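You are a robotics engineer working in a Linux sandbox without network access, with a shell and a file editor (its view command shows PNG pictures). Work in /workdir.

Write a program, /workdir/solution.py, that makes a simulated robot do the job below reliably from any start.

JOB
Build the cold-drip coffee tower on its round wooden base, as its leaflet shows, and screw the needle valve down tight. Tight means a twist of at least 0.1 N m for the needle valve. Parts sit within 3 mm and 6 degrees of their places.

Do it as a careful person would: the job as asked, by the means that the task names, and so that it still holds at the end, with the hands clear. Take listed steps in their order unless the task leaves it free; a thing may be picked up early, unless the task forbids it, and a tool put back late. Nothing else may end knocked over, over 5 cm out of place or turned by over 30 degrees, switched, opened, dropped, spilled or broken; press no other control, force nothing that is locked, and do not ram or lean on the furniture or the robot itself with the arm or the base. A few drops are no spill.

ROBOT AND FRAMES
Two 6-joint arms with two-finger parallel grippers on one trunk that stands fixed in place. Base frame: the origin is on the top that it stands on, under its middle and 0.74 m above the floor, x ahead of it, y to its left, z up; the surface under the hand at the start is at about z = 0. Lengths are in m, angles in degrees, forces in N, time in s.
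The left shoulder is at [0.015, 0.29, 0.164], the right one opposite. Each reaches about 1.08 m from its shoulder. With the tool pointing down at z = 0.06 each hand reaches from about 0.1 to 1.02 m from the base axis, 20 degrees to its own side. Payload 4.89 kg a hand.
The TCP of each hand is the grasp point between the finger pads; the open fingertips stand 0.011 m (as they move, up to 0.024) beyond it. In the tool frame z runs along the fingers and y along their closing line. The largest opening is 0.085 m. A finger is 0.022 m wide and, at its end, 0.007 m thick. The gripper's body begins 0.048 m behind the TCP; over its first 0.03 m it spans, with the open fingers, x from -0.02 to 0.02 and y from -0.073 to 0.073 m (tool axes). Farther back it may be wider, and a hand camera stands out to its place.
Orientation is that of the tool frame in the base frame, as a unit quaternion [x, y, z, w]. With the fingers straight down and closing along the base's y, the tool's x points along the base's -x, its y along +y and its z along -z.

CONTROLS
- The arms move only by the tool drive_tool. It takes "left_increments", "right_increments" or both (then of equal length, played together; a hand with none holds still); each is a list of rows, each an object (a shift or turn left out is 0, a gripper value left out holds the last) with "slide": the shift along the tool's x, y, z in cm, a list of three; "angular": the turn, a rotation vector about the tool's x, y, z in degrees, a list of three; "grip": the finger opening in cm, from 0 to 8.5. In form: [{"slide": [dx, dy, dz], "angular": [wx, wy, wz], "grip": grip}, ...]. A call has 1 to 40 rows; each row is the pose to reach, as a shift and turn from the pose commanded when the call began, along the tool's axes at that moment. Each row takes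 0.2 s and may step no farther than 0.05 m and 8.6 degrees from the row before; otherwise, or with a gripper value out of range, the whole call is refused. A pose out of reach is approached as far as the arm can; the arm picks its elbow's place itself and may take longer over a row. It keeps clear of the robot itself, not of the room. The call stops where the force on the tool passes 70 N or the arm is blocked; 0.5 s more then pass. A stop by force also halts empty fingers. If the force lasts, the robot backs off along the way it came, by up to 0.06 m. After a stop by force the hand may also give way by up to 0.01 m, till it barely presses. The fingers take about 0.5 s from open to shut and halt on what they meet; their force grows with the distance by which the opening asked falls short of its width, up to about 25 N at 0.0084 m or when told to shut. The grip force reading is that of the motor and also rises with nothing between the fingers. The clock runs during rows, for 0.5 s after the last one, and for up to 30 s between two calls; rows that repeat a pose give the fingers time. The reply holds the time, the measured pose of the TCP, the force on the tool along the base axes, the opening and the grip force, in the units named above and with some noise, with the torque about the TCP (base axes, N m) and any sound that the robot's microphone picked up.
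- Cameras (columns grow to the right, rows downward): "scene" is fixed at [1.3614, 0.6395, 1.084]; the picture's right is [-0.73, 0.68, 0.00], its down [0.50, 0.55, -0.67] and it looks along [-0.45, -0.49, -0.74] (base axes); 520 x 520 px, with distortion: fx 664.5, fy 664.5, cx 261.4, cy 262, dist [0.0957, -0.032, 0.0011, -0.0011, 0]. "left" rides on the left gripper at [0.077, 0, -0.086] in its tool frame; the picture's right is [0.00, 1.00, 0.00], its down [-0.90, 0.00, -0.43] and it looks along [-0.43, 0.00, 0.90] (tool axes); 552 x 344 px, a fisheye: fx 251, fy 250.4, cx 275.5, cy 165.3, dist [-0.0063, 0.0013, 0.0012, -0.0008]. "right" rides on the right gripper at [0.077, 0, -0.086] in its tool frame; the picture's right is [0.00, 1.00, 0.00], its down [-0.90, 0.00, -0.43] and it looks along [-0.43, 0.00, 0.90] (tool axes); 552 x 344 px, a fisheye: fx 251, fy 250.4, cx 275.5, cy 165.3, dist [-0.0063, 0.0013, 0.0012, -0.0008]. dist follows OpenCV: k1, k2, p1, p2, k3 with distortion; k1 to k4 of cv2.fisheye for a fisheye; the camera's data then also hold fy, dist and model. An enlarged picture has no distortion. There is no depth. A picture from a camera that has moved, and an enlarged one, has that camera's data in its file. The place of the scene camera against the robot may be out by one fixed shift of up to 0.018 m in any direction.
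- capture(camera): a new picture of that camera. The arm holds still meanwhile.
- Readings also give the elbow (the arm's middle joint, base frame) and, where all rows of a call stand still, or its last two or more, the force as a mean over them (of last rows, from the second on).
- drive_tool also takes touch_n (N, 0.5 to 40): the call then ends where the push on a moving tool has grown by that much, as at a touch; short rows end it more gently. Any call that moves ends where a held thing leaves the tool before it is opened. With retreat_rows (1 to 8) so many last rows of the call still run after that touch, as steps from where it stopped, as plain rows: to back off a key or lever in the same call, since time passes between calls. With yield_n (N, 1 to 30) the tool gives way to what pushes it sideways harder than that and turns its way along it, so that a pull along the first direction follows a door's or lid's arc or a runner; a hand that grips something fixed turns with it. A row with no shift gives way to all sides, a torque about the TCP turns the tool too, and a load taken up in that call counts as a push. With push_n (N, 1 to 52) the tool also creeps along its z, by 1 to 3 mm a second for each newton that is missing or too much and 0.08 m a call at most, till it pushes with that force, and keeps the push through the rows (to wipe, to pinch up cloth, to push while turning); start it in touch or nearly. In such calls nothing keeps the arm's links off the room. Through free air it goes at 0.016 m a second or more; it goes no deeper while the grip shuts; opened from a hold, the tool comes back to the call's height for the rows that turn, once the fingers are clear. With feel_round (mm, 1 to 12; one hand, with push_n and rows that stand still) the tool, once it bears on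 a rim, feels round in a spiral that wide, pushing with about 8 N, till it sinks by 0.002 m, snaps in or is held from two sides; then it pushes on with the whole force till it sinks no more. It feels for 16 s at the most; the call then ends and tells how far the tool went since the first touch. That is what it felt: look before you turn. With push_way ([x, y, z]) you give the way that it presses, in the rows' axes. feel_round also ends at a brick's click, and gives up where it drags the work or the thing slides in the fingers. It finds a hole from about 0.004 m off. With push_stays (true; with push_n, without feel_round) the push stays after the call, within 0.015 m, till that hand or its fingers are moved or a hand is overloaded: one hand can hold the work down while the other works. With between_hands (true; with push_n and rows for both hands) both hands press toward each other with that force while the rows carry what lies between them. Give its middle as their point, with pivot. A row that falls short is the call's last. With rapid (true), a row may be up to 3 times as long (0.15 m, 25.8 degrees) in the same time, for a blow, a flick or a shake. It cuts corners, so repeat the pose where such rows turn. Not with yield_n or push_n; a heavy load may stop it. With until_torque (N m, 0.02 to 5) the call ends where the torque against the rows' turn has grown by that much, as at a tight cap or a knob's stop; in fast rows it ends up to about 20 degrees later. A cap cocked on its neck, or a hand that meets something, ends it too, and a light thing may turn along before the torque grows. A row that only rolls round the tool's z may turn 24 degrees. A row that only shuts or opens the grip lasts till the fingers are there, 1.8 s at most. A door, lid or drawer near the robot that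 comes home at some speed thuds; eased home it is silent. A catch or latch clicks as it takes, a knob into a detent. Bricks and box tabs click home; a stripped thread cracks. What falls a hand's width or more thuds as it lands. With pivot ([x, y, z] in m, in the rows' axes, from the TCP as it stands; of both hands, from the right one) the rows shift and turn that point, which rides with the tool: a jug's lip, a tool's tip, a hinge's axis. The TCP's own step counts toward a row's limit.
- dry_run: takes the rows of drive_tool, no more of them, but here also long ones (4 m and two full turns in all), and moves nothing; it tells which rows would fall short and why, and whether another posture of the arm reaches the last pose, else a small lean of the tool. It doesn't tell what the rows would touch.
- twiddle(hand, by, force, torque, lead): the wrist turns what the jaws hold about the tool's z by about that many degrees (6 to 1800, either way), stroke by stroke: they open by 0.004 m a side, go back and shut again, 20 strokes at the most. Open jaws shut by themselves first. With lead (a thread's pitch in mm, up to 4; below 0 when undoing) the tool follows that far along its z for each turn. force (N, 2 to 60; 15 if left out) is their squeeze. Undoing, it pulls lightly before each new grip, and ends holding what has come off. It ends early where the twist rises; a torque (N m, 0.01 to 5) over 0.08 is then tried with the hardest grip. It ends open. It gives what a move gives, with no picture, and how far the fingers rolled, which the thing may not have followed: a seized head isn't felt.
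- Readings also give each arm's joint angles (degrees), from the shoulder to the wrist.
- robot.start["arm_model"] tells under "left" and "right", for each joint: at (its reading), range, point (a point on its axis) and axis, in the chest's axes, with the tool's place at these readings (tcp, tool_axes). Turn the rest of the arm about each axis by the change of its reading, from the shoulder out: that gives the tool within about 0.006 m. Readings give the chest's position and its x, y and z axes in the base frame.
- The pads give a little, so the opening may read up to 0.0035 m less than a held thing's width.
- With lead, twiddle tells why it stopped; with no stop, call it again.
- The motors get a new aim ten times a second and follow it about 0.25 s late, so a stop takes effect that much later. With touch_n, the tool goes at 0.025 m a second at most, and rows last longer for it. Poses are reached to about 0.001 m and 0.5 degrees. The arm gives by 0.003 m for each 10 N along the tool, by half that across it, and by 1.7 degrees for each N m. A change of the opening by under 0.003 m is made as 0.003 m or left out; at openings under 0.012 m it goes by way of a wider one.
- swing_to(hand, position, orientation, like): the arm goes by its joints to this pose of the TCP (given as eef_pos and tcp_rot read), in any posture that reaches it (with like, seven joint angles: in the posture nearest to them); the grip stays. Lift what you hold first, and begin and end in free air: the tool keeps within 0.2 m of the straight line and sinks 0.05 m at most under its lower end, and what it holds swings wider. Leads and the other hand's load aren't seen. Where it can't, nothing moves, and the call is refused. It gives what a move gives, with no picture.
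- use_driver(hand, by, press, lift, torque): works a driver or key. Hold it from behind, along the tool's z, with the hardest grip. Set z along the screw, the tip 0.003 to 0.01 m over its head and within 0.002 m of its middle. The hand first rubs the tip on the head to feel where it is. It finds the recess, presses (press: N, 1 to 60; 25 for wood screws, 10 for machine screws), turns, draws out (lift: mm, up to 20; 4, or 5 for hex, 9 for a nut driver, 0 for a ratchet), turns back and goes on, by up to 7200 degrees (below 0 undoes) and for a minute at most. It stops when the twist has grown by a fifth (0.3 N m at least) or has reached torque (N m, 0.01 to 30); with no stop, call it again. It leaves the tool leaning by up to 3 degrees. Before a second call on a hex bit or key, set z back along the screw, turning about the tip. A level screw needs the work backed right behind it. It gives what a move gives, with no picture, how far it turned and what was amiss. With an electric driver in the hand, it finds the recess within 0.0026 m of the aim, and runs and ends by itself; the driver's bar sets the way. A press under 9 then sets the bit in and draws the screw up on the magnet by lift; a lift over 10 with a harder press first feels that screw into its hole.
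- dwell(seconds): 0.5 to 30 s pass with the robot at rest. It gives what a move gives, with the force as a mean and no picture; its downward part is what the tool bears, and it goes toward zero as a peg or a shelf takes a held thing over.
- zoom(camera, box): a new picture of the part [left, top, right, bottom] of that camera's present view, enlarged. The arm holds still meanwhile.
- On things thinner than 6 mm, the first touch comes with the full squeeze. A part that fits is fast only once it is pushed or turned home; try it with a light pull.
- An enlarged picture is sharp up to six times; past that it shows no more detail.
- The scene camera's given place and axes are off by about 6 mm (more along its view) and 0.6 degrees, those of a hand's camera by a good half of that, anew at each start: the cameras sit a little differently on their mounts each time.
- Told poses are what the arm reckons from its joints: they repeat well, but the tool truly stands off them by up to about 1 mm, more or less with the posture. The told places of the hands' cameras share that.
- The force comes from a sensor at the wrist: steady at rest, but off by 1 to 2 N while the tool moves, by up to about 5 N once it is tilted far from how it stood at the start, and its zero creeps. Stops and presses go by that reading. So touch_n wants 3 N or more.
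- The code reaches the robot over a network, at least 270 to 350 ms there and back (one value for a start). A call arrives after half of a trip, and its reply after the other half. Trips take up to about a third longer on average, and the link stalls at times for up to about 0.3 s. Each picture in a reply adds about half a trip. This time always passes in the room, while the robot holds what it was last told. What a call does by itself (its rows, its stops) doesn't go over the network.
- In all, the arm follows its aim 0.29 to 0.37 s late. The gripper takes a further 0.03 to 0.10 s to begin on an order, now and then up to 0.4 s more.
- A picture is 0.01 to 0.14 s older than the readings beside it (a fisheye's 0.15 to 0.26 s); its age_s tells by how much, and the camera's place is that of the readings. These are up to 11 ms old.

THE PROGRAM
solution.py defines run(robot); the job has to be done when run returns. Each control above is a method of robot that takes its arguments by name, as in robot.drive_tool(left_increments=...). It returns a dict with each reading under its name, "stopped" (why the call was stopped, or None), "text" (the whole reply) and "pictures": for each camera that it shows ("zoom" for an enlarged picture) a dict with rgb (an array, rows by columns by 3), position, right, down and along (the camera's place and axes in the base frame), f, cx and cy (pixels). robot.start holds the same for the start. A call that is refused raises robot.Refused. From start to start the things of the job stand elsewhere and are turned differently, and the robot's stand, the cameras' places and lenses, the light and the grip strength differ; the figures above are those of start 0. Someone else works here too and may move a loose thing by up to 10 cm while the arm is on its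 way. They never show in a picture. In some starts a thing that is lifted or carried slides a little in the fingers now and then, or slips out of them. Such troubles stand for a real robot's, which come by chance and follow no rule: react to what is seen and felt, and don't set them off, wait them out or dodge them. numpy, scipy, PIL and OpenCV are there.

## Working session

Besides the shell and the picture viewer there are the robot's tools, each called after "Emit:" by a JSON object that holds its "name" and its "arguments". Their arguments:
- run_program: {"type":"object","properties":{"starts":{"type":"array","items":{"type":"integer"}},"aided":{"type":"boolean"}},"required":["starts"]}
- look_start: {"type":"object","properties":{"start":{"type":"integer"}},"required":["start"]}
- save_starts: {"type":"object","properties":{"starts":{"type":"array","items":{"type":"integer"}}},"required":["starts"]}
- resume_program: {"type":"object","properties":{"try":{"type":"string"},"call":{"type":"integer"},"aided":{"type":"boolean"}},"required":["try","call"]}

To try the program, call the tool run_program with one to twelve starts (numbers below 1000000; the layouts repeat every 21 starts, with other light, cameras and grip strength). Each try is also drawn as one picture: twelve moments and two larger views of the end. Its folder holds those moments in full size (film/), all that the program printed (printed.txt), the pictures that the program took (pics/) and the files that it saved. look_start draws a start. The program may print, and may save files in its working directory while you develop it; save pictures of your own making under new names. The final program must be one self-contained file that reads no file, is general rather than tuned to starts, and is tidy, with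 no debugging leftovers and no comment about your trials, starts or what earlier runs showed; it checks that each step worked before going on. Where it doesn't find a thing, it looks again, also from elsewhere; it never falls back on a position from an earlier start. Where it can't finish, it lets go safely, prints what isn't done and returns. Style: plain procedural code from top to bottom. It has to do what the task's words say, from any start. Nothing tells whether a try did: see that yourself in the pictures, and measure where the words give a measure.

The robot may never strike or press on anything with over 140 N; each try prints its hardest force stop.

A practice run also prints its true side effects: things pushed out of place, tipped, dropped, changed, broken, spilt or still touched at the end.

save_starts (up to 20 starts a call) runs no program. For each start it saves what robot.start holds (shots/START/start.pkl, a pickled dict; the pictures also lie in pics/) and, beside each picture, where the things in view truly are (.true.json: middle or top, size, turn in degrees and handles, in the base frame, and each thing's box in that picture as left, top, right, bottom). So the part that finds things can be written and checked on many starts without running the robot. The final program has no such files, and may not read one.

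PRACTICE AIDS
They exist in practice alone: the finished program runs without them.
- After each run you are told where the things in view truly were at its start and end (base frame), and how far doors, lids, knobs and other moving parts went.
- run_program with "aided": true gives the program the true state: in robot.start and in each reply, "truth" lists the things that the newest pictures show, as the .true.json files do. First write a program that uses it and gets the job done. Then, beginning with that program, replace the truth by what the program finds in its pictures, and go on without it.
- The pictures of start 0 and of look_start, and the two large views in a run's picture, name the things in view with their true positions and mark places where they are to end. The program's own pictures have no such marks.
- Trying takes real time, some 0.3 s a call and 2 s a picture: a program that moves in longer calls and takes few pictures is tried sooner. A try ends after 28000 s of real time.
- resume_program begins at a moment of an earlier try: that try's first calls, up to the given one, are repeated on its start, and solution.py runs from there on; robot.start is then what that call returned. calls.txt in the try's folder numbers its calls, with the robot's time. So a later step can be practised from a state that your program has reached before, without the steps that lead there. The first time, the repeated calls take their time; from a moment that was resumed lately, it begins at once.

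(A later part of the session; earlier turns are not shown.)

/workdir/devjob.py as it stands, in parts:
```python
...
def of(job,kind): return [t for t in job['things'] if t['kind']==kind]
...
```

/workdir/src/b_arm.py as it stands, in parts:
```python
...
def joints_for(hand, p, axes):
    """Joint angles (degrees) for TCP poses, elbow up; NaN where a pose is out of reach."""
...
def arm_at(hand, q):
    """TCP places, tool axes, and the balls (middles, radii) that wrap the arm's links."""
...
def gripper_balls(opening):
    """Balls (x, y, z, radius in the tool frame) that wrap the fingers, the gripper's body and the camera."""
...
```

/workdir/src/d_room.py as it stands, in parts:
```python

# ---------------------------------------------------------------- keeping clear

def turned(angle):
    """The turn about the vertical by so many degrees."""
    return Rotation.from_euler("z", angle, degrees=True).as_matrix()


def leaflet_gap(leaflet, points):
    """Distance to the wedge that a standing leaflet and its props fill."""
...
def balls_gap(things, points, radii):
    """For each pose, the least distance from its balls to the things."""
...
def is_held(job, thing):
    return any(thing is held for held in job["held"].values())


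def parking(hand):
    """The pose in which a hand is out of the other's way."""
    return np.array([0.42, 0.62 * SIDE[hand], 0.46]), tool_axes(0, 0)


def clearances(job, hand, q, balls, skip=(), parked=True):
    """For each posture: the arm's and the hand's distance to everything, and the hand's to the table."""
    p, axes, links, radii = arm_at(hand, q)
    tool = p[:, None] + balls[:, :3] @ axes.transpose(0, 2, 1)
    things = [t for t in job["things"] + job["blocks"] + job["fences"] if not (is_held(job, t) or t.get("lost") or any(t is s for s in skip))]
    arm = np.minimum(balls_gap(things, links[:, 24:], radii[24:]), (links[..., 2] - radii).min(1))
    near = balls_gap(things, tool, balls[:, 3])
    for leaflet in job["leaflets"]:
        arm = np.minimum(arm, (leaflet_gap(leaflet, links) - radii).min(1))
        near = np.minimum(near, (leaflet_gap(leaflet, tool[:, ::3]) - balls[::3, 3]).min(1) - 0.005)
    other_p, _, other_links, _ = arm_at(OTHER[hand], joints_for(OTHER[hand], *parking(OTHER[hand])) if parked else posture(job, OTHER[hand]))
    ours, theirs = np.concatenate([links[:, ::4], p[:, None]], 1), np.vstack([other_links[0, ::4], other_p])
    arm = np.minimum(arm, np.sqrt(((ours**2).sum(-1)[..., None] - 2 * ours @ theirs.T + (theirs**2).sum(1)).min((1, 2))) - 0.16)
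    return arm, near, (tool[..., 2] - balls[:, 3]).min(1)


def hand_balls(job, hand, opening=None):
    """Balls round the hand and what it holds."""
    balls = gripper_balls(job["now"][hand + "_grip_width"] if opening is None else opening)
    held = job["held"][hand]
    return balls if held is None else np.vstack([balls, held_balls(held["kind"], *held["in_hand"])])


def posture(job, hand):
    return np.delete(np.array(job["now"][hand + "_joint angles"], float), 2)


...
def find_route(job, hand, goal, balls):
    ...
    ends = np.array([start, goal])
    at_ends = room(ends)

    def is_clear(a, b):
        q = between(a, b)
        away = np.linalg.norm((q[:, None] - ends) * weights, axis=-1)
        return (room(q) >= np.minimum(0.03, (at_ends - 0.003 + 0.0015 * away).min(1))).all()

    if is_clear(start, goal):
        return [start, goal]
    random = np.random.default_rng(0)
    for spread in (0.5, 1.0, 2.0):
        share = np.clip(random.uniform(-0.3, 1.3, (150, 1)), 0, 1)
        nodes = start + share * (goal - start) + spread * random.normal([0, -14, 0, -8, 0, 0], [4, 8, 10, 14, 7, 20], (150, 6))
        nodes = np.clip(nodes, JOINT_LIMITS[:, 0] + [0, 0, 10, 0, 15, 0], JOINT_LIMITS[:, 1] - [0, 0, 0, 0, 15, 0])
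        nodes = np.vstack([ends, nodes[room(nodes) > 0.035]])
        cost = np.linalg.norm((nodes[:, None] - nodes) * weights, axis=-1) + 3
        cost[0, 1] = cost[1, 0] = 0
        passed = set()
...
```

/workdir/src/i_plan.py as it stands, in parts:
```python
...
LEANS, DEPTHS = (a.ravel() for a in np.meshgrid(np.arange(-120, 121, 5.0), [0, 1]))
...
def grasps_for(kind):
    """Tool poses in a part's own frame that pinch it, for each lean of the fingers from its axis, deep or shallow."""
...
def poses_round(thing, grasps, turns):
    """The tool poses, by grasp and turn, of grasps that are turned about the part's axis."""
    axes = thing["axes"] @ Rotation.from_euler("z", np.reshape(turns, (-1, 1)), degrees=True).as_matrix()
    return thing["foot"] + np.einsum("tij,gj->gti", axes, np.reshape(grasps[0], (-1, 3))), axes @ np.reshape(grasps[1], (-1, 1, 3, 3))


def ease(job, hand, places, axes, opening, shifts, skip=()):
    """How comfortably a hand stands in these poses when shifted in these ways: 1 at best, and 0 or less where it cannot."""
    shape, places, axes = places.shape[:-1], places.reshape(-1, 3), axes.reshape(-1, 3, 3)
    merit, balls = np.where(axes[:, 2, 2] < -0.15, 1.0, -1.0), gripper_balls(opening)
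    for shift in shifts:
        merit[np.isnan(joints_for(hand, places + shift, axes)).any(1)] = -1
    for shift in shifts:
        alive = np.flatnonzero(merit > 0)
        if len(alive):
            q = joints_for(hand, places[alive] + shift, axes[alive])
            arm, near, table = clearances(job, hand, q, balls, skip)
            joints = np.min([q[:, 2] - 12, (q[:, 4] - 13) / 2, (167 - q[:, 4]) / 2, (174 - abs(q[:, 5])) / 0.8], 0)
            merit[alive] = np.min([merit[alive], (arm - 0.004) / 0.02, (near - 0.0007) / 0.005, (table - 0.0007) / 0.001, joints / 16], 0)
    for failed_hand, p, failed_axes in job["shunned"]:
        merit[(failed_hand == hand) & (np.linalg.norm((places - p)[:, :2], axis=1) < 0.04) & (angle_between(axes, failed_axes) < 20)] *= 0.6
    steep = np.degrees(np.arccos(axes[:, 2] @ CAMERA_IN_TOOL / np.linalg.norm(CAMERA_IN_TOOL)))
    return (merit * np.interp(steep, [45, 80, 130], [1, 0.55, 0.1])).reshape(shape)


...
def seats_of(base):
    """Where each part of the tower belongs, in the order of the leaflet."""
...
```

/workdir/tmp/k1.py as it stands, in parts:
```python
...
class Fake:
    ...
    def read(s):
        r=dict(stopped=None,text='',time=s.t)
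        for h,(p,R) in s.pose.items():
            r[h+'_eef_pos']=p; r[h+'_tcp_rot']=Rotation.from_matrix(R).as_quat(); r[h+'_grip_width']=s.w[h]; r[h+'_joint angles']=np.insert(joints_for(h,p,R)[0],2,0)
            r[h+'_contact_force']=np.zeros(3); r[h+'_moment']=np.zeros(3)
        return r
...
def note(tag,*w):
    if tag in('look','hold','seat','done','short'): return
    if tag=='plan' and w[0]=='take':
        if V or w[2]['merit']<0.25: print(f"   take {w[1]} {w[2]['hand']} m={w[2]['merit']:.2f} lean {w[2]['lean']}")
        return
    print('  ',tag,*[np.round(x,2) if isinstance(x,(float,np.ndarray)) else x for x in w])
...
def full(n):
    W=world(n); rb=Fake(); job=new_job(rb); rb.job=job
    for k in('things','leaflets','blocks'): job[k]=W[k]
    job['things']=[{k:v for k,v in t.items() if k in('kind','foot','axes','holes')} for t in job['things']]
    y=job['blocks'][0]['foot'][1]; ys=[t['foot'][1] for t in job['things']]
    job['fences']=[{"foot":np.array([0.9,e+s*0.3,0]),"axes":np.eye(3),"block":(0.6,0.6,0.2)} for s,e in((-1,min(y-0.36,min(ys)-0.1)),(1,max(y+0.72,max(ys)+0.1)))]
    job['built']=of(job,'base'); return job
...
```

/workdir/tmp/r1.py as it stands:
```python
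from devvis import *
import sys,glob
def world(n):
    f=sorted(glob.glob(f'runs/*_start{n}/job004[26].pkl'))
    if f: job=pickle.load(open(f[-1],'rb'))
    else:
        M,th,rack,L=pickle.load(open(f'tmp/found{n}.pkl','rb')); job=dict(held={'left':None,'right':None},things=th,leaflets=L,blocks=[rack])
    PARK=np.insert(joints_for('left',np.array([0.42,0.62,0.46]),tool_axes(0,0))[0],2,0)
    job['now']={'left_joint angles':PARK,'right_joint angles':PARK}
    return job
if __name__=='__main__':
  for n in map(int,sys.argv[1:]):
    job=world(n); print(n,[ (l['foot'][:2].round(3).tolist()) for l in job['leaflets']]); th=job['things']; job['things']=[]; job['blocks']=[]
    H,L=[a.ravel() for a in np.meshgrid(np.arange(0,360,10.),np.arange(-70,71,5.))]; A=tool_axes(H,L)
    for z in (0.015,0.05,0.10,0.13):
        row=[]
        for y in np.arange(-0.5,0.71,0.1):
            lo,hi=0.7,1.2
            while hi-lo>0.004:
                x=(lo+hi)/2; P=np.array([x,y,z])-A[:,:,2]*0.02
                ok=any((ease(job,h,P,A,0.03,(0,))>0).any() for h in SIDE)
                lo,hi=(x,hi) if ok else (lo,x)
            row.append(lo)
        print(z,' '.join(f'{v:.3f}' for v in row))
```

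View /workdir/tmp/m.png

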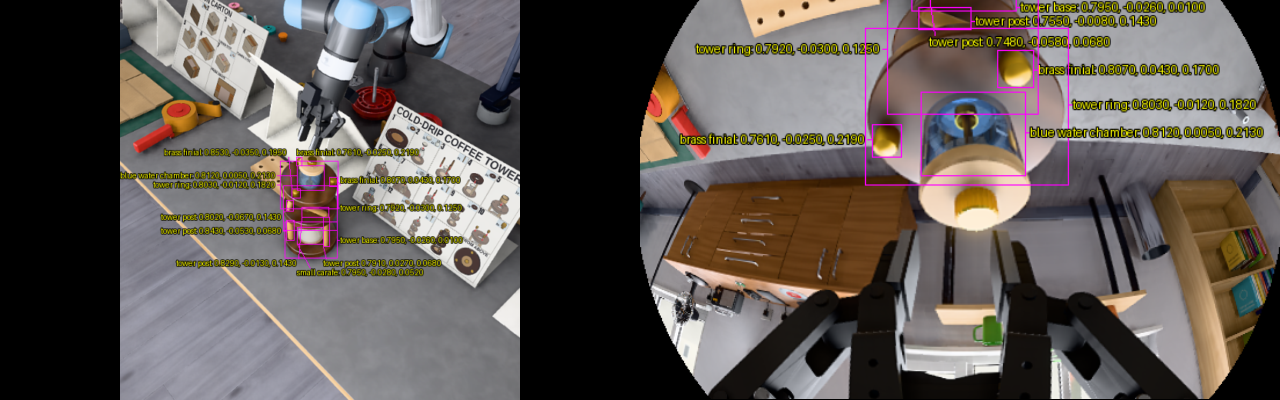

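```bash
cd /workdir; python3 - <<'EOF'
p='src/d_room.py'; s=open(p).read()
a=s.index('def clearances'); b=s.index('def hand_balls')
s=s[:a]+'''def body_of(hand, q, balls):
    """For each posture, the middles and radii of the balls round an arm's links and then round its hand."""
    p, axes, links, radii = arm_at(hand, q)
    return np.concatenate([links, p[:, None] + balls[:, :3] @ axes.transpose(0, 2, 1)], 1), np.r_[radii, balls[:, 3]]


def gap_between(ours, theirs, stride=1):
    """The distance from each of our bodies to the first of theirs."""
    a, b = np.float32(ours[0][:, ::stride]), np.float32(theirs[0][0, ::stride])
    apart = np.sqrt(abs((a**2).sum(-1)[..., None] - 2 * a @ b.T + (b**2).sum(1)))
    return ((apart - np.float32(theirs[1][::stride])).min(2) - ours[1][::stride]).min(1)


def clearances(job, hand, q, balls, skip=(), parked=True):
    """For each posture: the arm's and the hand's distance to everything, and the hand's to the table."""
    body = body_of(hand, q, balls)
    links, radii, tool = body[0][:, :-len(balls)], body[1][:-len(balls)], body[0][:, -len(balls):]
    things = [t for t in job["things"] + job["blocks"] + job["fences"] if not (is_held(job, t) or t.get("lost") or any(t is s for s in skip))]
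    arm = np.minimum(balls_gap(things, links[:, 24:], radii[24:]), (links[..., 2] - radii).min(1))
    near = balls_gap(things, tool, balls[:, 3])
    for leaflet in job["leaflets"]:
        arm = np.minimum(arm, (leaflet_gap(leaflet, links) - radii).min(1))
        near = np.minimum(near, (leaflet_gap(leaflet, tool[:, ::3]) - balls[::3, 3]).min(1) - 0.005)
    other = OTHER[hand]
    theirs = body_of(other, joints_for(other, *parking(other)) if parked else posture(job, other), hand_balls(job, other))
    arm = np.minimum(arm, gap_between(body, theirs, 5) - 0.05 if parked else gap_between(body, theirs) - ARMS_APART)
    return arm, near, (tool[..., 2] - balls[:, 3]).min(1)


'''+s[b:]
s=s.replace('''# ---------------------------------------------------------------- keeping clear

''','''# ---------------------------------------------------------------- keeping clear

ARMS_APART = 0.008


''')
s=s.replace('''    if is_clear(start, goal):
        return [start, goal]
''','''    if at_ends[1] < -0.003:
        return None
    if is_clear(start, goal):
        return [start, goal]
''')
open(p,'w').write(s)
p='src/i_plan.py'; s=open(p).read()
s=s.replace('def ease(job, hand, places, axes, opening, shifts, skip=()):','def ease(job, hand, places, axes, opening, shifts, skip=(), watched=True):')
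s=s.replace('return (merit * np.interp(steep, [45, 80, 130], [1, 0.55, 0.1])).reshape(shape)','return (merit * np.interp(steep * watched, [45, 80, 130], [1, 0.55, 0.1])).reshape(shape)')
open(p,'w').write(s)
EOF
cat > src/m_screw.py <<'EOF'

# ---------------------------------------------------------------- the needle valve

HOLD_OPENING, HEAD_OPENING = 0.073, 0.032


def plan_screwing(job, vessel, needle, apart=0.02):
    """How one hand can hold the vessel while the other makes the longest clockwise stroke on the needle's head."""
    turns, best = np.arange(360, 0, -5.0), {"worth": 0.0}
    sideways, upright = ((abs(abs(LEANS) - middle) <= spread) & (DEPTHS == 1) for middle, spread in ((70, 10), (25, 25)))
    holds = [a.reshape(-1, *a.shape[2:]) for a in poses_round(vessel, [g[sideways] for g in grasps_for("vessel")], turns[::2])]
    grasps = [g[upright] for g in grasps_for("needle")]
    places, axes = poses_round(needle, grasps, turns)
    for holder, turner in OTHER.items():
        firm = ease(job, holder, *holds, HOLD_OPENING, [0 * UP, 0.025 * UP, 0.05 * UP], [vessel], watched=False)
        easy = ease(job, turner, places, axes, HEAD_OPENING, [0 * UP, 0.02 * UP], [needle], watched=False) > 0.25
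        if not easy.any():
            continue
        turning = body_of(turner, joints_for(turner, places[easy], axes[easy]), gripper_balls(HEAD_OPENING)[15:])
        for k in np.flatnonzero(firm > 0.15):
            free = easy.copy()
            free[easy] = gap_between(turning, body_of(holder, joints_for(holder, holds[0][k], holds[1][k]), gripper_balls(0.059)[15:]), 2) > apart
            lengths = np.cumprod([np.roll(free, -step, 1) for step in range(25)], 0).sum(0)
            worth = (lengths - 3) * (1 - abs(LEANS[upright, None]) / 120) * min(firm[k], 0.7)
            grasp, first = np.unravel_index(worth.argmax(), worth.shape)
            if worth.max() > best["worth"]:
                best = {"worth": worth.max(), "holder": holder, "hold": (holds[0][k], holds[1][k]), "hand": turner,
                        "grasp": [g[grasp] for g in grasps], "turns": turns[first] - 5 * np.arange(lengths[grasp, first])}
    return best


def screw_down(job, hand, seat):
    note("plan", "screw")
    raise KeyError("screw")
EOF
cat > tmp/x4.py <<'EOF'
from k1 import *
for n in map(int,sys.argv[1:]):
    job=full(n); 
    if n==11: job['built'][0]['foot'][0]-=0.02
    job['things']=job['built']+seats_of(job['built'][0]); v=of(job,'vessel')[0]; nd=of(job,'needle')[0]; v['axes']=nd['axes']=np.eye(3); nd['foot'][2]=0.237
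    out=f"{n} {job['built'][0]['foot'][:2].round(2)}"
    for ap in (0.015,0.03):
        t0=time.time(); b=plan_screwing(job,v,nd,ap)
        if not b['worth']: out+=' NONE'; continue
        z=b['hold'][1][:,2]
        out+=f" | {b['worth']:.1f} {b['holder'][0]} az{np.degrees(np.arctan2(z[1],z[0])):.0f} lean{np.degrees(np.arccos(-z[2])):.0f} cam{'up' if b['hold'][1][2,0]>0 else 'dn'} turner {np.degrees(np.arcsin(b['grasp'][1][0,2])):.0f} {b['turns'][[0,-1]]} {time.time()-t0:.0f}s"
    print(out,flush=True)
EOF
./py tmp/x4.py 0 1 2 3 4 5 6 7 8 9 > tmp/a.txt 2>&1 & ./py tmp/x4.py 10 11 12 13 14 15 16 17 18 19 > tmp/b.txt 2>&1; wait; cat tmp/a.txt tmp/b.txt
```

```text
0 [ 0.8  -0.03] | 3.8 l az-60 lean80 camup turner 35 [70.  5.] 3s NONE
1 [0.86 0.21] | 2.8 r az70 lean70 camdn turner 40 [335. 295.] 1s NONE
2 [ 0.83 -0.03] | 3.8 l az-70 lean80 camup turner 35 [60. -5.] 2s NONE
3 [ 0.82 -0.01] | 4.3 l az-60 lean80 camup turner 35 [70.  5.] 2s NONE
4 [0.83 0.02] | 5.2 l az-60 lean80 camup turner 35 [70.  5.] 2s NONE
5 [ 0.83 -0.01] | 4.2 l az-60 lean80 camup turner 35 [70.  5.] 2s NONE
6 [ 0.8  -0.03] | 3.8 l az-70 lean80 camup turner 35 [60. -5.] 2s NONE
7 [ 0.82 -0.01] | 4.2 l az-60 lean80 camup turner 35 [70.  5.] 2s NONE
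8 [0.86 0.18] | 4.2 r az70 lean75 camup turner 15 [  5. -40.] 1s NONE
9 [0.76 0.19] | 3.7 r az80 lean75 camup turner 15 [ 15. -30.] 2s NONE
10 [0.87 0.15] | 4.3 r az70 lean75 camup turner 15 [  5. -40.] 1s NONE
11 [0.94 0.01] | 2.9 l az-60 lean80 camdn turner 50 [65. 20.] 0s NONE
12 [0.82 0.  ] | 4.6 l az-60 lean80 camup turner 35 [70.  5.] 1s NONE
13 [0.81 0.04] | 5.1 l az-60 lean80 camup turner 35 [70.  5.] 2s NONE
14 [0.84 0.04] | 5.1 l az-60 lean80 camup turner 35 [70.  5.] 1s NONE
15 [0.79 0.23] | 2.2 r az90 lean75 camup turner 15 [ 25. -20.] 1s NONE
16 [0.87 0.14] | 2.9 l az-50 lean80 camdn turner 50 [75. 30.] 1s NONE
17 [ 0.82 -0.01] | 4.3 l az-60 lean80 camup turner 35 [70.  5.] 2s NONE
18 [0.87 0.14] | 2.9 l az-50 lean80 camdn turner 50 [75. 30.] 1s NONE
19 [0.87 0.13] | 2.9 l az-50 lean80 camdn turner 50 [75. 30.] 1s NONE
```

```bash
cd /workdir; ls; wc -l src/*
```

```text
__pycache__
dev.py
devjob.py
devrun.py
devvis.py
kin.py
mont.py
pics
py
runs
shots
solution.py
src
start0
tmp
   16 src/a_head.py
   84 src/b_arm.py
   72 src/c_parts.py
  157 src/d_room.py
   90 src/e_move.py
  240 src/f_sight.py
   15 src/g_look.py
  183 src/h_find.py
  115 src/i_plan.py
   61 src/j_survey.py
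  234 src/k_act.py
  244 src/l_stage.py
   34 src/m_screw.py
   79 src/n_build.py
 1624 total
```

```bash
cd /workdir; cat src/a_head.py src/b_arm.py src/c_parts.py
```

```text
import cv2
import numpy as np
from scipy import ndimage
from scipy.optimize import least_squares
from scipy.sparse.csgraph import dijkstra
from scipy.spatial.transform import Rotation

MM = 0.001
UP = np.array([0.0, 0.0, 1.0])
SIDE = {"left": 1.0, "right": -1.0}
OTHER = {"left": "right", "right": "left"}


class Trouble(Exception):
    """A step cannot be finished."""


# ---------------------------------------------------------------- the arms

JOINT_LIMITS = np.array([[-100, 100], [-60, 105], [14, 155], [-60, 265], [15, 165], [-172, 172]], float)
CAMERA_IN_TOOL = np.array([0.077, 0.0, -0.086])


def tool_axes(heading, lean):
    """Tool orientations with a level closing line: the camera stands opposite to the heading,
    and the fingers lean toward the heading (degrees)."""
    heading, lean = np.broadcast_arrays(heading, lean)
    angles = np.stack([heading, 180.0 - lean], -1)
    return Rotation.from_euler("ZY", angles, degrees=True).as_matrix()


def joints_for(hand, p, axes):
    """Joint angles (degrees) for TCP poses, elbow up; NaN where a pose is out of reach."""
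    p, axes = np.atleast_2d(p), np.reshape(axes, (-1, 3, 3))
    s, x, z = SIDE[hand], axes[:, :, 0], axes[:, :, 2]
    d = p - 0.242 * z - [0.06, 0.42 * s, 0.164]
    turn = np.arctan2(d[:, 1], d[:, 0]) + s * np.arcsin(np.minimum(0.134 / np.hypot(d[:, 0], d[:, 1]), 1))
    out = np.c_[np.cos(turn), np.sin(turn), 0 * turn]
    pitch = np.arctan2(-(z * out).sum(1), -z[:, 2])
    link = np.cos(pitch)[:, None] * out - np.sin(pitch)[:, None] * UP
    r, h = ((d - 0.1 * link) * out).sum(1), (d - 0.1 * link)[:, 2]
    bend = np.arccos(np.clip((r * r + h * h - 0.425**2 - 0.392**2) / (2 * 0.425 * 0.392), -1, 1))
    lift = np.arctan2(r, h) - np.arctan2(0.392 * np.sin(bend), 0.425 + 0.392 * np.cos(bend))
    swing = np.pi / 2 + np.arcsin(np.clip(s * (z * np.cross(UP, out)).sum(1), -1, 1))
    roll = -s * np.arctan2((np.cross(-link, x) * z).sum(1), (-link * x).sum(1))
    q = np.degrees(np.c_[-s * turn, lift, bend, lift + bend - pitch, swing, roll])
    q[:, 3] = (q[:, 3] + 76) % 360 - 76
    q[((q < JOINT_LIMITS[:, 0]) | (q > JOINT_LIMITS[:, 1])).any(1)] = np.nan
    return q


def arm_at(hand, q):
    """TCP places, tool axes, and the balls (middles, radii) that wrap the arm's links."""
    s, a = SIDE[hand], np.radians(np.atleast_2d(q))[:, :, None]
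    out = np.cos(a[:, 0]) * [1, 0, 0] - s * np.sin(a[:, 0]) * [0, 1, 0]
    inward = -s * np.cross(UP, out)
    foot = np.array([0.06, 0.42 * s, 0.164]) + 0.007 * inward
    elbow = foot + 0.425 * (np.sin(a[:, 1]) * out + np.cos(a[:, 1]) * UP)
    wrist = elbow + 0.392 * (np.sin(a[:, 1] + a[:, 2]) * out + np.cos(a[:, 1] + a[:, 2]) * UP)
    pitch = a[:, 1] + a[:, 2] - a[:, 3]
    link = np.cos(pitch) * out - np.sin(pitch) * UP
    z = -np.sin(a[:, 4]) * (np.sin(pitch) * out + np.cos(pitch) * UP) + np.cos(a[:, 4]) * inward
    x = -np.cos(a[:, 5]) * link + s * np.sin(a[:, 5]) * np.cross(z, link)
    second = wrist + 0.127 * inward
    third = second + 0.1 * link
    tubes = [(0.6 * elbow + 0.4 * foot + 0.131 * inward, elbow + 0.131 * inward, np.linspace(0.075, 0.088, 6)),
             (elbow + 0.1 * inward, elbow + 0.03 * inward, np.linspace(0.08, 0.065, 3)),
             (elbow, wrist, np.interp(np.linspace(0, 392, 28), [73, 102, 116, 275, 350, 392], [62, 45, 39, 39, 55, 66]) * MM),
             (wrist + 0.025 * inward, second, np.linspace(0.06, 0.046, 6)),
             (second - 0.02 * link, third, np.full(6, 0.046)),
             (third - 0.02 * z, third + 0.12 * z, np.linspace(0.048, 0.042, 8))]
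    middles = [u[:, None] + (v - u)[:, None] * np.linspace(0, 1, len(r))[:, None] for u, v, r in tubes]
    radii = np.concatenate([r for _, _, r in tubes])
    return third + 0.242 * z, np.stack([x, np.cross(z, x), z], -1), np.concatenate(middles, 1), radii


def fingertip(opening):
    """How far the fingertips stand beyond the TCP."""
    return np.sqrt(0.0575**2 - (opening / 2 - 0.0057)**2) - 0.033


def gripper_balls(opening):
    """Balls (x, y, z, radius in the tool frame) that wrap the fingers, the gripper's body and the camera."""
    y, tip = opening / 2, fingertip(opening)
    swing = np.arctan2(0.037, 0.044) - np.arcsin((y - 0.0057) / 0.0575)
    knuckle = np.array([0.0306 + 0.0317 * np.cos(swing - 0.119), -0.0835 + 0.0317 * np.sin(swing - 0.119)])
    side = [(x, y + 0.004, tip - d, 0.004) for x in (-0.007, 0, 0.007) for d in (0.004, 0.012, 0.02, 0.028, 0.036)]
    side += [(x, y + d, tip, 0) for x in (-0.011, 0.011) for d in (0, 0.007)]
    for x in (-1, 1):
        side += [(0.002 * x, y + 0.008, tip - 0.022, 0.006), (0.004 * x, y + 0.011, tip - 0.034, 0.008)]
        for t in (0, 0.5, 1):
            side.append((0.012 * x, (1 - t) * (y + 0.0075) + t * 0.0132, (1 - t) * (tip - 0.0445) - t * 0.0775, 0.008))
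        for t in (0, 0.33, 0.67, 1):
            side.append((0.004 * x, *((1 - t) * np.array([y + 0.0255, tip - 0.051]) + t * knuckle), 0.011))
    side += [(0, 0.016, -0.069, 0.021), (0, 0.035, -0.085, 0.018), (0.083, 0.009, -0.1, 0.024)]
    side = np.array(side)
    body = [(0, 0, -0.097, 0.037), (0, 0, -0.12, 0.039), (0.055, 0, -0.115, 0.02)]
    body += [(-0.05, 0, z, 0.02) for z in (-0.069, -0.085, -0.1)]
    return np.vstack([side, side * [1, -1, 1, 1], body])


# ---------------------------------------------------------------- the parts

# Each part is turned from a profile: (radius, height) in mm, from its foot up the outside and down the inside.
PROFILES = {
    "base": [(0, 0), (68.5, 0), (70, 1.5), (70, 18.5), (68.5, 20), (38.3, 20), (36.8, 18.5), (36.8, 17), (0, 17)],
    "ring": [(24.5, 0), (66.5, 0), (68, 1.5), (68, 18.5), (66.5, 20), (24.5, 20), (23.2, 18.5), (23.2, 1.5)],
    "post": [(0, 0), (4, 0), (5, 1), (5, 9.5), (6.5, 9.5), (7.5, 10.5), (7.5, 103.5), (6.5, 104.5), (5, 104.5), (5, 113), (4, 114), (0, 114)],
    "carafe": [(0, 0), (33, 0), (36, 3), (36, 23), (23, 55), (23, 72), (20, 72), (20, 55), (33, 23), (33, 3), (0, 3)],
    "funnel": [(3.7, 0), (17.2, 0), (19.2, 2), (19.2, 7), (27, 7), (27, 16), (26, 17), (7.5, 13), (3.7, 7)],
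    "chamber": [(2, 0), (20.7, 0), (22.25, 1.5), (22.25, 28), (27.5, 28), (27.5, 66), (25, 66), (25, 34), (19.7, 28), (19.7, 2.5), (2, 2.5)],
    "filter": [(0, 0), (17.5, 0), (18.5, 1), (18.5, 3.5), (17.8, 4.2), (2, 4.2), (2, 42), (6.5, 42), (6.5, 52.5), (5, 54), (0, 54)],
    "sieve": [(0, 0), (23, 0), (24.5, 1.5), (24.5, 5), (27.5, 5), (27.5, 8), (27, 8.5), (6, 8.5), (6, 20.5), (4.5, 22), (0, 22)],
    "finial": [(0, 0), (4, 0), (5, 1), (5, 10), (8, 10), (9, 11), (9, 22), (7.4, 25.5), (0, 27)],
    "vessel": [(3, 0), (20.7, 0), (22.25, 1.5), (22.25, 24.4), (29.5, 24.4), (29.5, 77), (27, 77), (27, 30), (19.7, 24), (19.7, 3), (7.5, 3), (7.5, 16), (6.5, 16), (3, 13)],
    "lid": [(3.8, 0), (24.8, 0), (26.3, 1.5), (26.3, 6), (29.3, 6), (29.3, 15.5), (27.8, 17), (5.3, 17), (3.8, 15.5)],
    "needle": [(0, 0), (1.6, 0), (3, 1.4), (3, 77), (10.8, 77), (10.8, 89), (9.8, 89.7), (0, 89.7)],
}
# The corners of each profile that show as edges even where they are not its outline.
CREASES = {"base": [4, 5, 7], "ring": [4, 5, 6], "post": [9, 10], "carafe": [5, 6], "funnel": [], "chamber": [5, 6], "filter": [7, 9],
           "sieve": [7, 8], "finial": [7], "vessel": [5, 6, 11, 13], "lid": [6, 7, 8], "needle": [6]}
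# The three post holes of the base and of a ring, in the part's frame.
HOLES = 0.054 * np.array([[np.cos(a), np.sin(a), 0] for a in np.radians([0, 120, 240])])
HOLE_RADIUS = 0.0056
GLASS = ("carafe", "chamber", "vessel")


def distance_table(profile):
    """The signed distance to a profile for each half millimetre of radius and height, from 10 mm under its foot."""
    inside = np.zeros((540, 340), np.uint8)
    cv2.fillPoly(inside, [np.round((np.array(profile) + [0, 10]) * 64).astype(np.int32)], 1, shift=4)
    return (ndimage.distance_transform_edt(1 - inside) - ndimage.distance_transform_edt(inside))[::2, ::2] / 4 * MM


DISTANCES = {kind: distance_table(profile) for kind, profile in PROFILES.items()}
RADIUS = {kind: max(r for r, _ in profile) * MM for kind, profile in PROFILES.items()}
HEIGHT = {kind: max(z for _, z in profile) * MM for kind, profile in PROFILES.items()}

# Where on a part (radius, height) its colour shows, and the limits of that colour against the table's:
# the logarithms of brightness, of red over green and of green over blue.
WHITE = ((0.0, 1.0), (-0.14, 0.06), (-0.15, 0.1))
COLOURS = {
    "base": ((20, 17), ((-0.4, 0.8), (-0.14, 0.4), (0.05, 0.6))), "ring": ((40, 20), ((-1.0, 0.35), (0.04, 0.6), (0.0, 0.6))),
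    "post": ((3, 95), ((-1.0, 0.6), (-0.1, 0.5), (0.15, 1.3))), "carafe": ((14, 40), ((-0.2, 0.5), (-0.1, 0.03), (-0.08, 0.06))),
    "funnel": ((18, 14), WHITE), "chamber": ((14, 40), ((-0.8, 0.25), (0.05, 0.5), (0.14, 1.3))),
    "filter": ((11, 4), WHITE), "sieve": ((21, 8), ((-0.2, 0.9), *WHITE[1:])),
    "finial": ((4, 20), ((-0.8, 0.4), (-0.12, 0.4), (0.55, 3.0))), "vessel": ((17, 45), ((-0.7, 0.3), (-0.5, -0.04), (-0.5, -0.03))),
    "lid": ((17, 17), ((0.0, 0.8), (-0.14, 0.3), (-0.04, 0.45))), "needle": ((6, 90), ((-0.8, 0.4), (-0.12, 0.4), (0.4, 3.0))),
}
COUNTS = {"base": 1, "ring": 2, "carafe": 1, "funnel": 1, "chamber": 1, "filter": 1, "sieve": 1, "vessel": 1, "lid": 1, "finial": 3}
# The rack's size, the places of the posts and of the needle in it, and how high their feet stand there.
RACK = np.array([0.092, 0.214, 0.0225])
RACK_PLACES = [("post", -0.023, 0.042 * k, 0.013) for k in range(-2, 3)] + [("post", 0.023, 0.042, 0.013), ("needle", 0.023, 0.084, 0.0058)]
LEAFLET_HEIGHT, LEAFLET_LEAN, LEAFLET_FOOT = 0.259, 0.149, 0.195
RADIUS["leaflet"], HEIGHT["leaflet"] = 0.21, LEAFLET_HEIGHT
# The least share of a part's edges that must agree with a picture.
LEAST = {"base": 0.4, "ring": 0.38, "post": 0.35, "carafe": 0.42, "funnel": 0.5, "chamber": 0.36, "filter": 0.42, "sieve": 0.4,
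         "finial": 0.42, "vessel": 0.36, "lid": 0.4, "needle": 0.38}
# Parts that may lie on their side: the height of the foot's middle then, and how the axis rises (degrees).
LYING = {"finial": (0.009, 0), "post": (0.0075, 0), "needle": (0.003, 6), "filter": (0.0178, -13.5),
         "vessel": (0.0295, 0), "chamber": (0.0275, 0), "carafe": (0.036, 0)}
# Where a part is pinched: its width there, the lowest height on its axis that the pads cover, the lowest height
# that a pad's corner may reach, and how much higher it can still be held (all in mm).
GRIPS = {"carafe": (46, 56.5, 0, 6), "funnel": (54, 6.5, 2, 3.5), "post": (15, 80, 0, 10), "ring": (47.5, 3, 2.5, 4), "chamber": (55, 45, 0, 10),
         "filter": (13, 42, 0, 3), "sieve": (12, 10, 10, 2.5), "finial": (18, 12, 11.7, 2.5), "vessel": (59, 55, 0, 11),
         "lid": (58.6, 7.2, 2, 2), "needle": (22, 78, 78, 2), "base": (33, 3, 2.5, 4)}
# The order of the leaflet: what comes next, the height of its foot over the base's foot, and how deep it goes in (mm).
STEPS = [("carafe", 17, 3), ("funnel", 82, 7), *[("post", 10.5, 9.5)] * 3, ("ring", 115, 9.5), ("chamber", 107, 28), ("filter", 111, 62),
         ("sieve", 168, 5), *[("post", 125.5, 9.5)] * 3, ("ring", 230, 9.5), *[("finial", 240, 10)] * 3, ("vessel", 225.6, 24.4),
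         ("lid", 296.6, 6), ("needle", 241, 73)]
# Parts that may be let go some way (mm) over their seats, since they slide home by themselves.
SHORTS = {"filter": (0, 7, 14, 21), "finial": (0, 4), "post": (0, 4)}
```

```bash
cd /workdir; cat src/d_room.py src/e_move.py
```

```text
# ---------------------------------------------------------------- keeping clear

ARMS_APART = 0.008


def turned(angle):
    """The turn about the vertical by so many degrees."""
    return Rotation.from_euler("z", angle, degrees=True).as_matrix()


def leaflet_gap(leaflet, points):
    """Distance to the wedge that a standing leaflet and its props fill."""
    local = (points - leaflet["foot"] - 0.006 * UP) @ leaflet["axes"]
    across = np.inf
    for foot in (LEAFLET_LEAN, LEAFLET_LEAN - LEAFLET_FOOT):
        slope = np.array([foot, -LEAFLET_HEIGHT]) / np.hypot(foot, LEAFLET_HEIGHT)
        x, z = local[..., 0], local[..., 2] - LEAFLET_HEIGHT
        along = np.maximum(x * slope[0] + z * slope[1], 0)
        across = np.minimum(across, np.hypot(x - along * slope[0], z - along * slope[1]))
    depth = -z / LEAFLET_HEIGHT
    inside = (x < depth * LEAFLET_LEAN) & (x > depth * (LEAFLET_LEAN - LEAFLET_FOOT))
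    return np.hypot(np.where(inside, 0, across), np.maximum(abs(local[..., 1]) - RADIUS["leaflet"], 0))


def thing_gap(thing, points):
    """Distance to a part, or to a block such as the rack."""
    local = (points - thing["foot"]) @ thing["axes"]
    if "block" in thing:
        beyond = abs(local - [0, 0, thing["block"][2] / 2]) - np.array(thing["block"]) / 2
        return np.linalg.norm(np.maximum(beyond, 0), axis=-1) + np.minimum(beyond.max(-1), 0)
    table = DISTANCES[thing["kind"]]
    r, z = np.hypot(local[..., 0], local[..., 1]) * 2000, local[..., 2] * 2000 + 20
    column, row = np.minimum(r, table.shape[1] - 1), np.clip(z, 0, table.shape[0] - 1)
    return table[(row + 0.5).astype(int), (column + 0.5).astype(int)] + np.hypot(r - column, z - row) / 2000 * 0.8


def held_balls(kind, foot, axes):
    """Points (as balls of no radius) on the outside of a part that has this pose in the tool frame."""
    profile, points = np.array(PROFILES[kind]) * MM, []
    for a, b in zip(profile, profile[1:]):
        if b[1] > a[1] + 0.003 or a[1] == b[1] == 0:
            for r, z in np.linspace(b, a, 1 if a[1] == b[1] else 2 + int((b[1] - a[1]) / 0.022)):
                around = np.linspace(0, 2 * np.pi, int(np.clip(r / 0.002, 5, 24)), endpoint=False)
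                points.append(np.c_[r * np.cos(around), r * np.sin(around), z + 0 * around])
    points = np.vstack(points) @ axes.T + foot
    return np.c_[points, np.zeros(len(points))]


def balls_gap(things, points, radii):
    """For each pose, the least distance from its balls to the things."""
    least = np.full(len(points), 1.0)
    low, high = points.min(1) - 0.16, points.max(1) + 0.16
    for thing in things:
        reach = max(thing["block"]) / 2 if "block" in thing else 0
        near = ((thing["foot"] + reach > low) & (thing["foot"] - reach < high)).all(1)
        if near.any():
            least[near] = np.minimum(least[near], (thing_gap(thing, points[near]) - radii).min(1))
    return least


def is_held(job, thing):
    return any(thing is held for held in job["held"].values())


def parking(hand):
    """The pose in which a hand is out of the other's way."""
    return np.array([0.42, 0.62 * SIDE[hand], 0.46]), tool_axes(0, 0)


def body_of(hand, q, balls):
    """For each posture, the middles and radii of the balls round an arm's links and then round its hand."""
    p, axes, links, radii = arm_at(hand, q)
    return np.concatenate([links, p[:, None] + balls[:, :3] @ axes.transpose(0, 2, 1)], 1), np.r_[radii, balls[:, 3]]


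def gap_between(ours, theirs, stride=1):
    """The distance from each of our bodies to the first of theirs."""
    a, b = np.float32(ours[0][:, ::stride]), np.float32(theirs[0][0, ::stride])
    apart = np.sqrt(abs((a**2).sum(-1)[..., None] - 2 * a @ b.T + (b**2).sum(1)))
    return ((apart - np.float32(theirs[1][::stride])).min(2) - ours[1][::stride]).min(1)


def clearances(job, hand, q, balls, skip=(), parked=True):
    """For each posture: the arm's and the hand's distance to everything, and the hand's to the table."""
    body = body_of(hand, q, balls)
    links, radii, tool = body[0][:, :-len(balls)], body[1][:-len(balls)], body[0][:, -len(balls):]
    things = [t for t in job["things"] + job["blocks"] + job["fences"] if not (is_held(job, t) or t.get("lost") or any(t is s for s in skip))]
    arm = np.minimum(balls_gap(things, links[:, 24:], radii[24:]), (links[..., 2] - radii).min(1))
    near = balls_gap(things, tool, balls[:, 3])
    for leaflet in job["leaflets"]:
        arm = np.minimum(arm, (leaflet_gap(leaflet, links) - radii).min(1))
        near = np.minimum(near, (leaflet_gap(leaflet, tool[:, ::3]) - balls[::3, 3]).min(1) - 0.005)
    other = OTHER[hand]
    theirs = body_of(other, joints_for(other, *parking(other)) if parked else posture(job, other), hand_balls(job, other))
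    arm = np.minimum(arm, gap_between(body, theirs, 5) - 0.05 if parked else gap_between(body, theirs) - ARMS_APART)
    return arm, near, (tool[..., 2] - balls[:, 3]).min(1)


def hand_balls(job, hand, opening=None):
    """Balls round the hand and what it holds."""
    balls = gripper_balls(job["now"][hand + "_grip_width"] if opening is None else opening)
    held = job["held"][hand]
    return balls if held is None else np.vstack([balls, held_balls(held["kind"], *held["in_hand"])])


def posture(job, hand):
    return np.delete(np.array(job["now"][hand + "_joint angles"], float), 2)


def between(a, b, step=2.0):
    """Postures along the straight way from one to another."""
    count = int(np.max(abs(b - a) * [1.5, 1.5, 1, 0.6, 0.6, 0.25]) / step) + 2
    return a + (b - a) * np.linspace(0, 1, count)[:, None]


def find_route(job, hand, goal, balls):
    """Postures to pass through on a clear way to the goal, or None."""
    start, weights = posture(job, hand), np.array([1.0, 1.0, 0.7, 0.4, 0.4, 0.2])
    room = lambda q: np.min(clearances(job, hand, q, balls, parked=False), 0)
    ends = np.array([start, goal])
    at_ends = room(ends)

    def is_clear(a, b):
        q = between(a, b)
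        away = np.linalg.norm((q[:, None] - ends) * weights, axis=-1)
        return (room(q) >= np.minimum(0.03, (at_ends - 0.003 + 0.0015 * away).min(1))).all()

    if at_ends[1] < -0.003:
        return None
    if is_clear(start, goal):
        return [start, goal]
    random = np.random.default_rng(0)
    for spread in (0.5, 1.0, 2.0):
        share = np.clip(random.uniform(-0.3, 1.3, (150, 1)), 0, 1)
        nodes = start + share * (goal - start) + spread * random.normal([0, -14, 0, -8, 0, 0], [4, 8, 10, 14, 7, 20], (150, 6))
        nodes = np.clip(nodes, JOINT_LIMITS[:, 0] + [0, 0, 10, 0, 15, 0], JOINT_LIMITS[:, 1] - [0, 0, 0, 0, 15, 0])
        nodes = np.vstack([ends, nodes[room(nodes) > 0.035]])
        cost = np.linalg.norm((nodes[:, None] - nodes) * weights, axis=-1) + 3
        cost[0, 1] = cost[1, 0] = 0
        passed = set()
        for _ in range(120):
            _, before = dijkstra(cost, indices=1, return_predecessors=True)
            if before[0] < 0:
                break
            way = [0]
            while way[-1] != 1:
                way.append(before[way[-1]])
            for a, b in zip(way, way[1:]):
                if (a, b) not in passed and not is_clear(nodes[a], nodes[b]):
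                    cost[a, b] = cost[b, a] = 0
                    break
                passed.add((a, b))
            else:
                return list(nodes[way])
    return None


# ---------------------------------------------------------------- moving

def ask(job, control, **arguments):
    """Call one of the robot's controls, keep its readings, and follow what the hands hold."""
    try:
        reply = getattr(job["robot"], control)(**arguments)
    except job["robot"].Refused as refusal:
        raise Trouble(f"the robot has refused a call: {refusal}")
    job["now"].update({k: v for k, v in reply.items() if k.startswith(("left_", "right_", "time"))})
    for hand, held in job["held"].items():
        if held is not None:
            p, axes = tcp(job, hand)
            held["foot"], held["axes"] = p + axes @ held["in_hand"][0], axes @ held["in_hand"][1]
            if job["now"][hand + "_grip_width"] < 0.003:
                held["lost"], job["held"][hand], job["aim"][hand] = True, None, (p, axes)
                raise Trouble(f"the {held['kind']} has slipped out of the fingers")
    return reply


def tcp(job, hand):
    """The measured place and axes of a hand."""
    now = job["now"]
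    return np.array(now[hand + "_eef_pos"]), Rotation.from_quat(now[hand + "_tcp_rot"]).as_matrix()


def angle_between(a, b):
    """The angle (degrees) between two orientations."""
    return np.degrees(np.arccos(np.clip((np.sum(a * b, (-2, -1)) - 1) / 2, -1, 1)))


def play(job, hand, poses, grip=None, **options):
    """Drive through TCP poses, one row each; ends early where the robot stops."""
    for first in range(0, len(poses), 40):
        p0, axes0 = job["aim"][hand]
        rows = [{"slide": (100 * (p - p0) @ axes0).tolist(),
                 "angular": Rotation.from_matrix(axes0.T @ axes).as_rotvec(degrees=True).tolist()}
                for p, axes in poses[first:first + 40]]
        if grip is not None:
            rows[0]["grip"] = float(np.clip(100 * grip, 0, 8.5))
        reply = ask(job, "drive_tool", **{hand + "_increments": rows}, **options)
        job["aim"][hand] = poses[first:first + 40][-1]
        if "out of reach" in reply["text"]:
            reply["stopped"] = reply["stopped"] or "out of reach"
        if reply["stopped"] or "push_n" in options or "yield_n" in options:
            job["aim"][hand] = tcp(job, hand)
            if reply["stopped"]:
                break
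    return reply


def straight(start, goal, step=0.03):
    """TCP poses along a straight line, the start left out."""
    (p0, axes0), (p1, axes1) = start, goal
    turn = Rotation.from_matrix(axes0.T @ axes1).as_rotvec()
    count = int(max(np.linalg.norm(p1 - p0) / step, np.degrees(np.linalg.norm(turn)) / 7) + 0.999) or 1
    return [(p0 + (p1 - p0) * t, axes0 @ Rotation.from_rotvec(turn * t).as_matrix()) for t in np.arange(1, count + 1) / count]


def slide(job, hand, p, axes=None, step=0.03, rest=0, **options):
    """Move the TCP in a straight line."""
    poses = straight(job["aim"][hand], (np.array(p, float), job["aim"][hand][1] if axes is None else axes), step)
    return play(job, hand, poses + poses[-1:] * rest, **options)


def set_grip(job, hand, opening):
    return play(job, hand, [job["aim"][hand]], grip=opening)


def travel(job, hand, p, axes, grip=None):
    """Take a hand to a pose by a way that is clear of everything known."""
    goal, job["goal"] = joints_for(hand, p, axes)[0], (hand, p, axes)
    balls = hand_balls(job, hand)
    if grip is not None:
        balls = np.vstack([balls, gripper_balls(grip)])
    route = None if np.isnan(goal).any() else find_route(job, hand, goal, balls)
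    if route is None:
        raise Trouble(f"no clear way for the {hand} hand")
    q = np.vstack([between(a, b, 0.25) for a, b in zip(route, route[1:])])
    places, turns = arm_at(hand, q)[:2]
    length = np.r_[0, np.cumsum(np.maximum(np.linalg.norm(np.diff(places, axis=0), axis=1) / 0.042,
                                           angle_between(turns[1:], turns[:-1]) / 7.4))]
    count = int(length[-1]) + 2
    pace = np.cumsum(np.r_[0.6, np.ones(count - 2), 0.4])
    picks = np.searchsorted(length, pace / pace[-1] * length[-1])[:-1]
    reply = play(job, hand, [(places[k], turns[k]) for k in picks] + [(np.array(p, float), axes)] * 2, grip=grip)
    if reply["stopped"]:
        raise Trouble(f"the {hand} arm was stopped on its way")
    job["aim"][hand] = tcp(job, hand)
```

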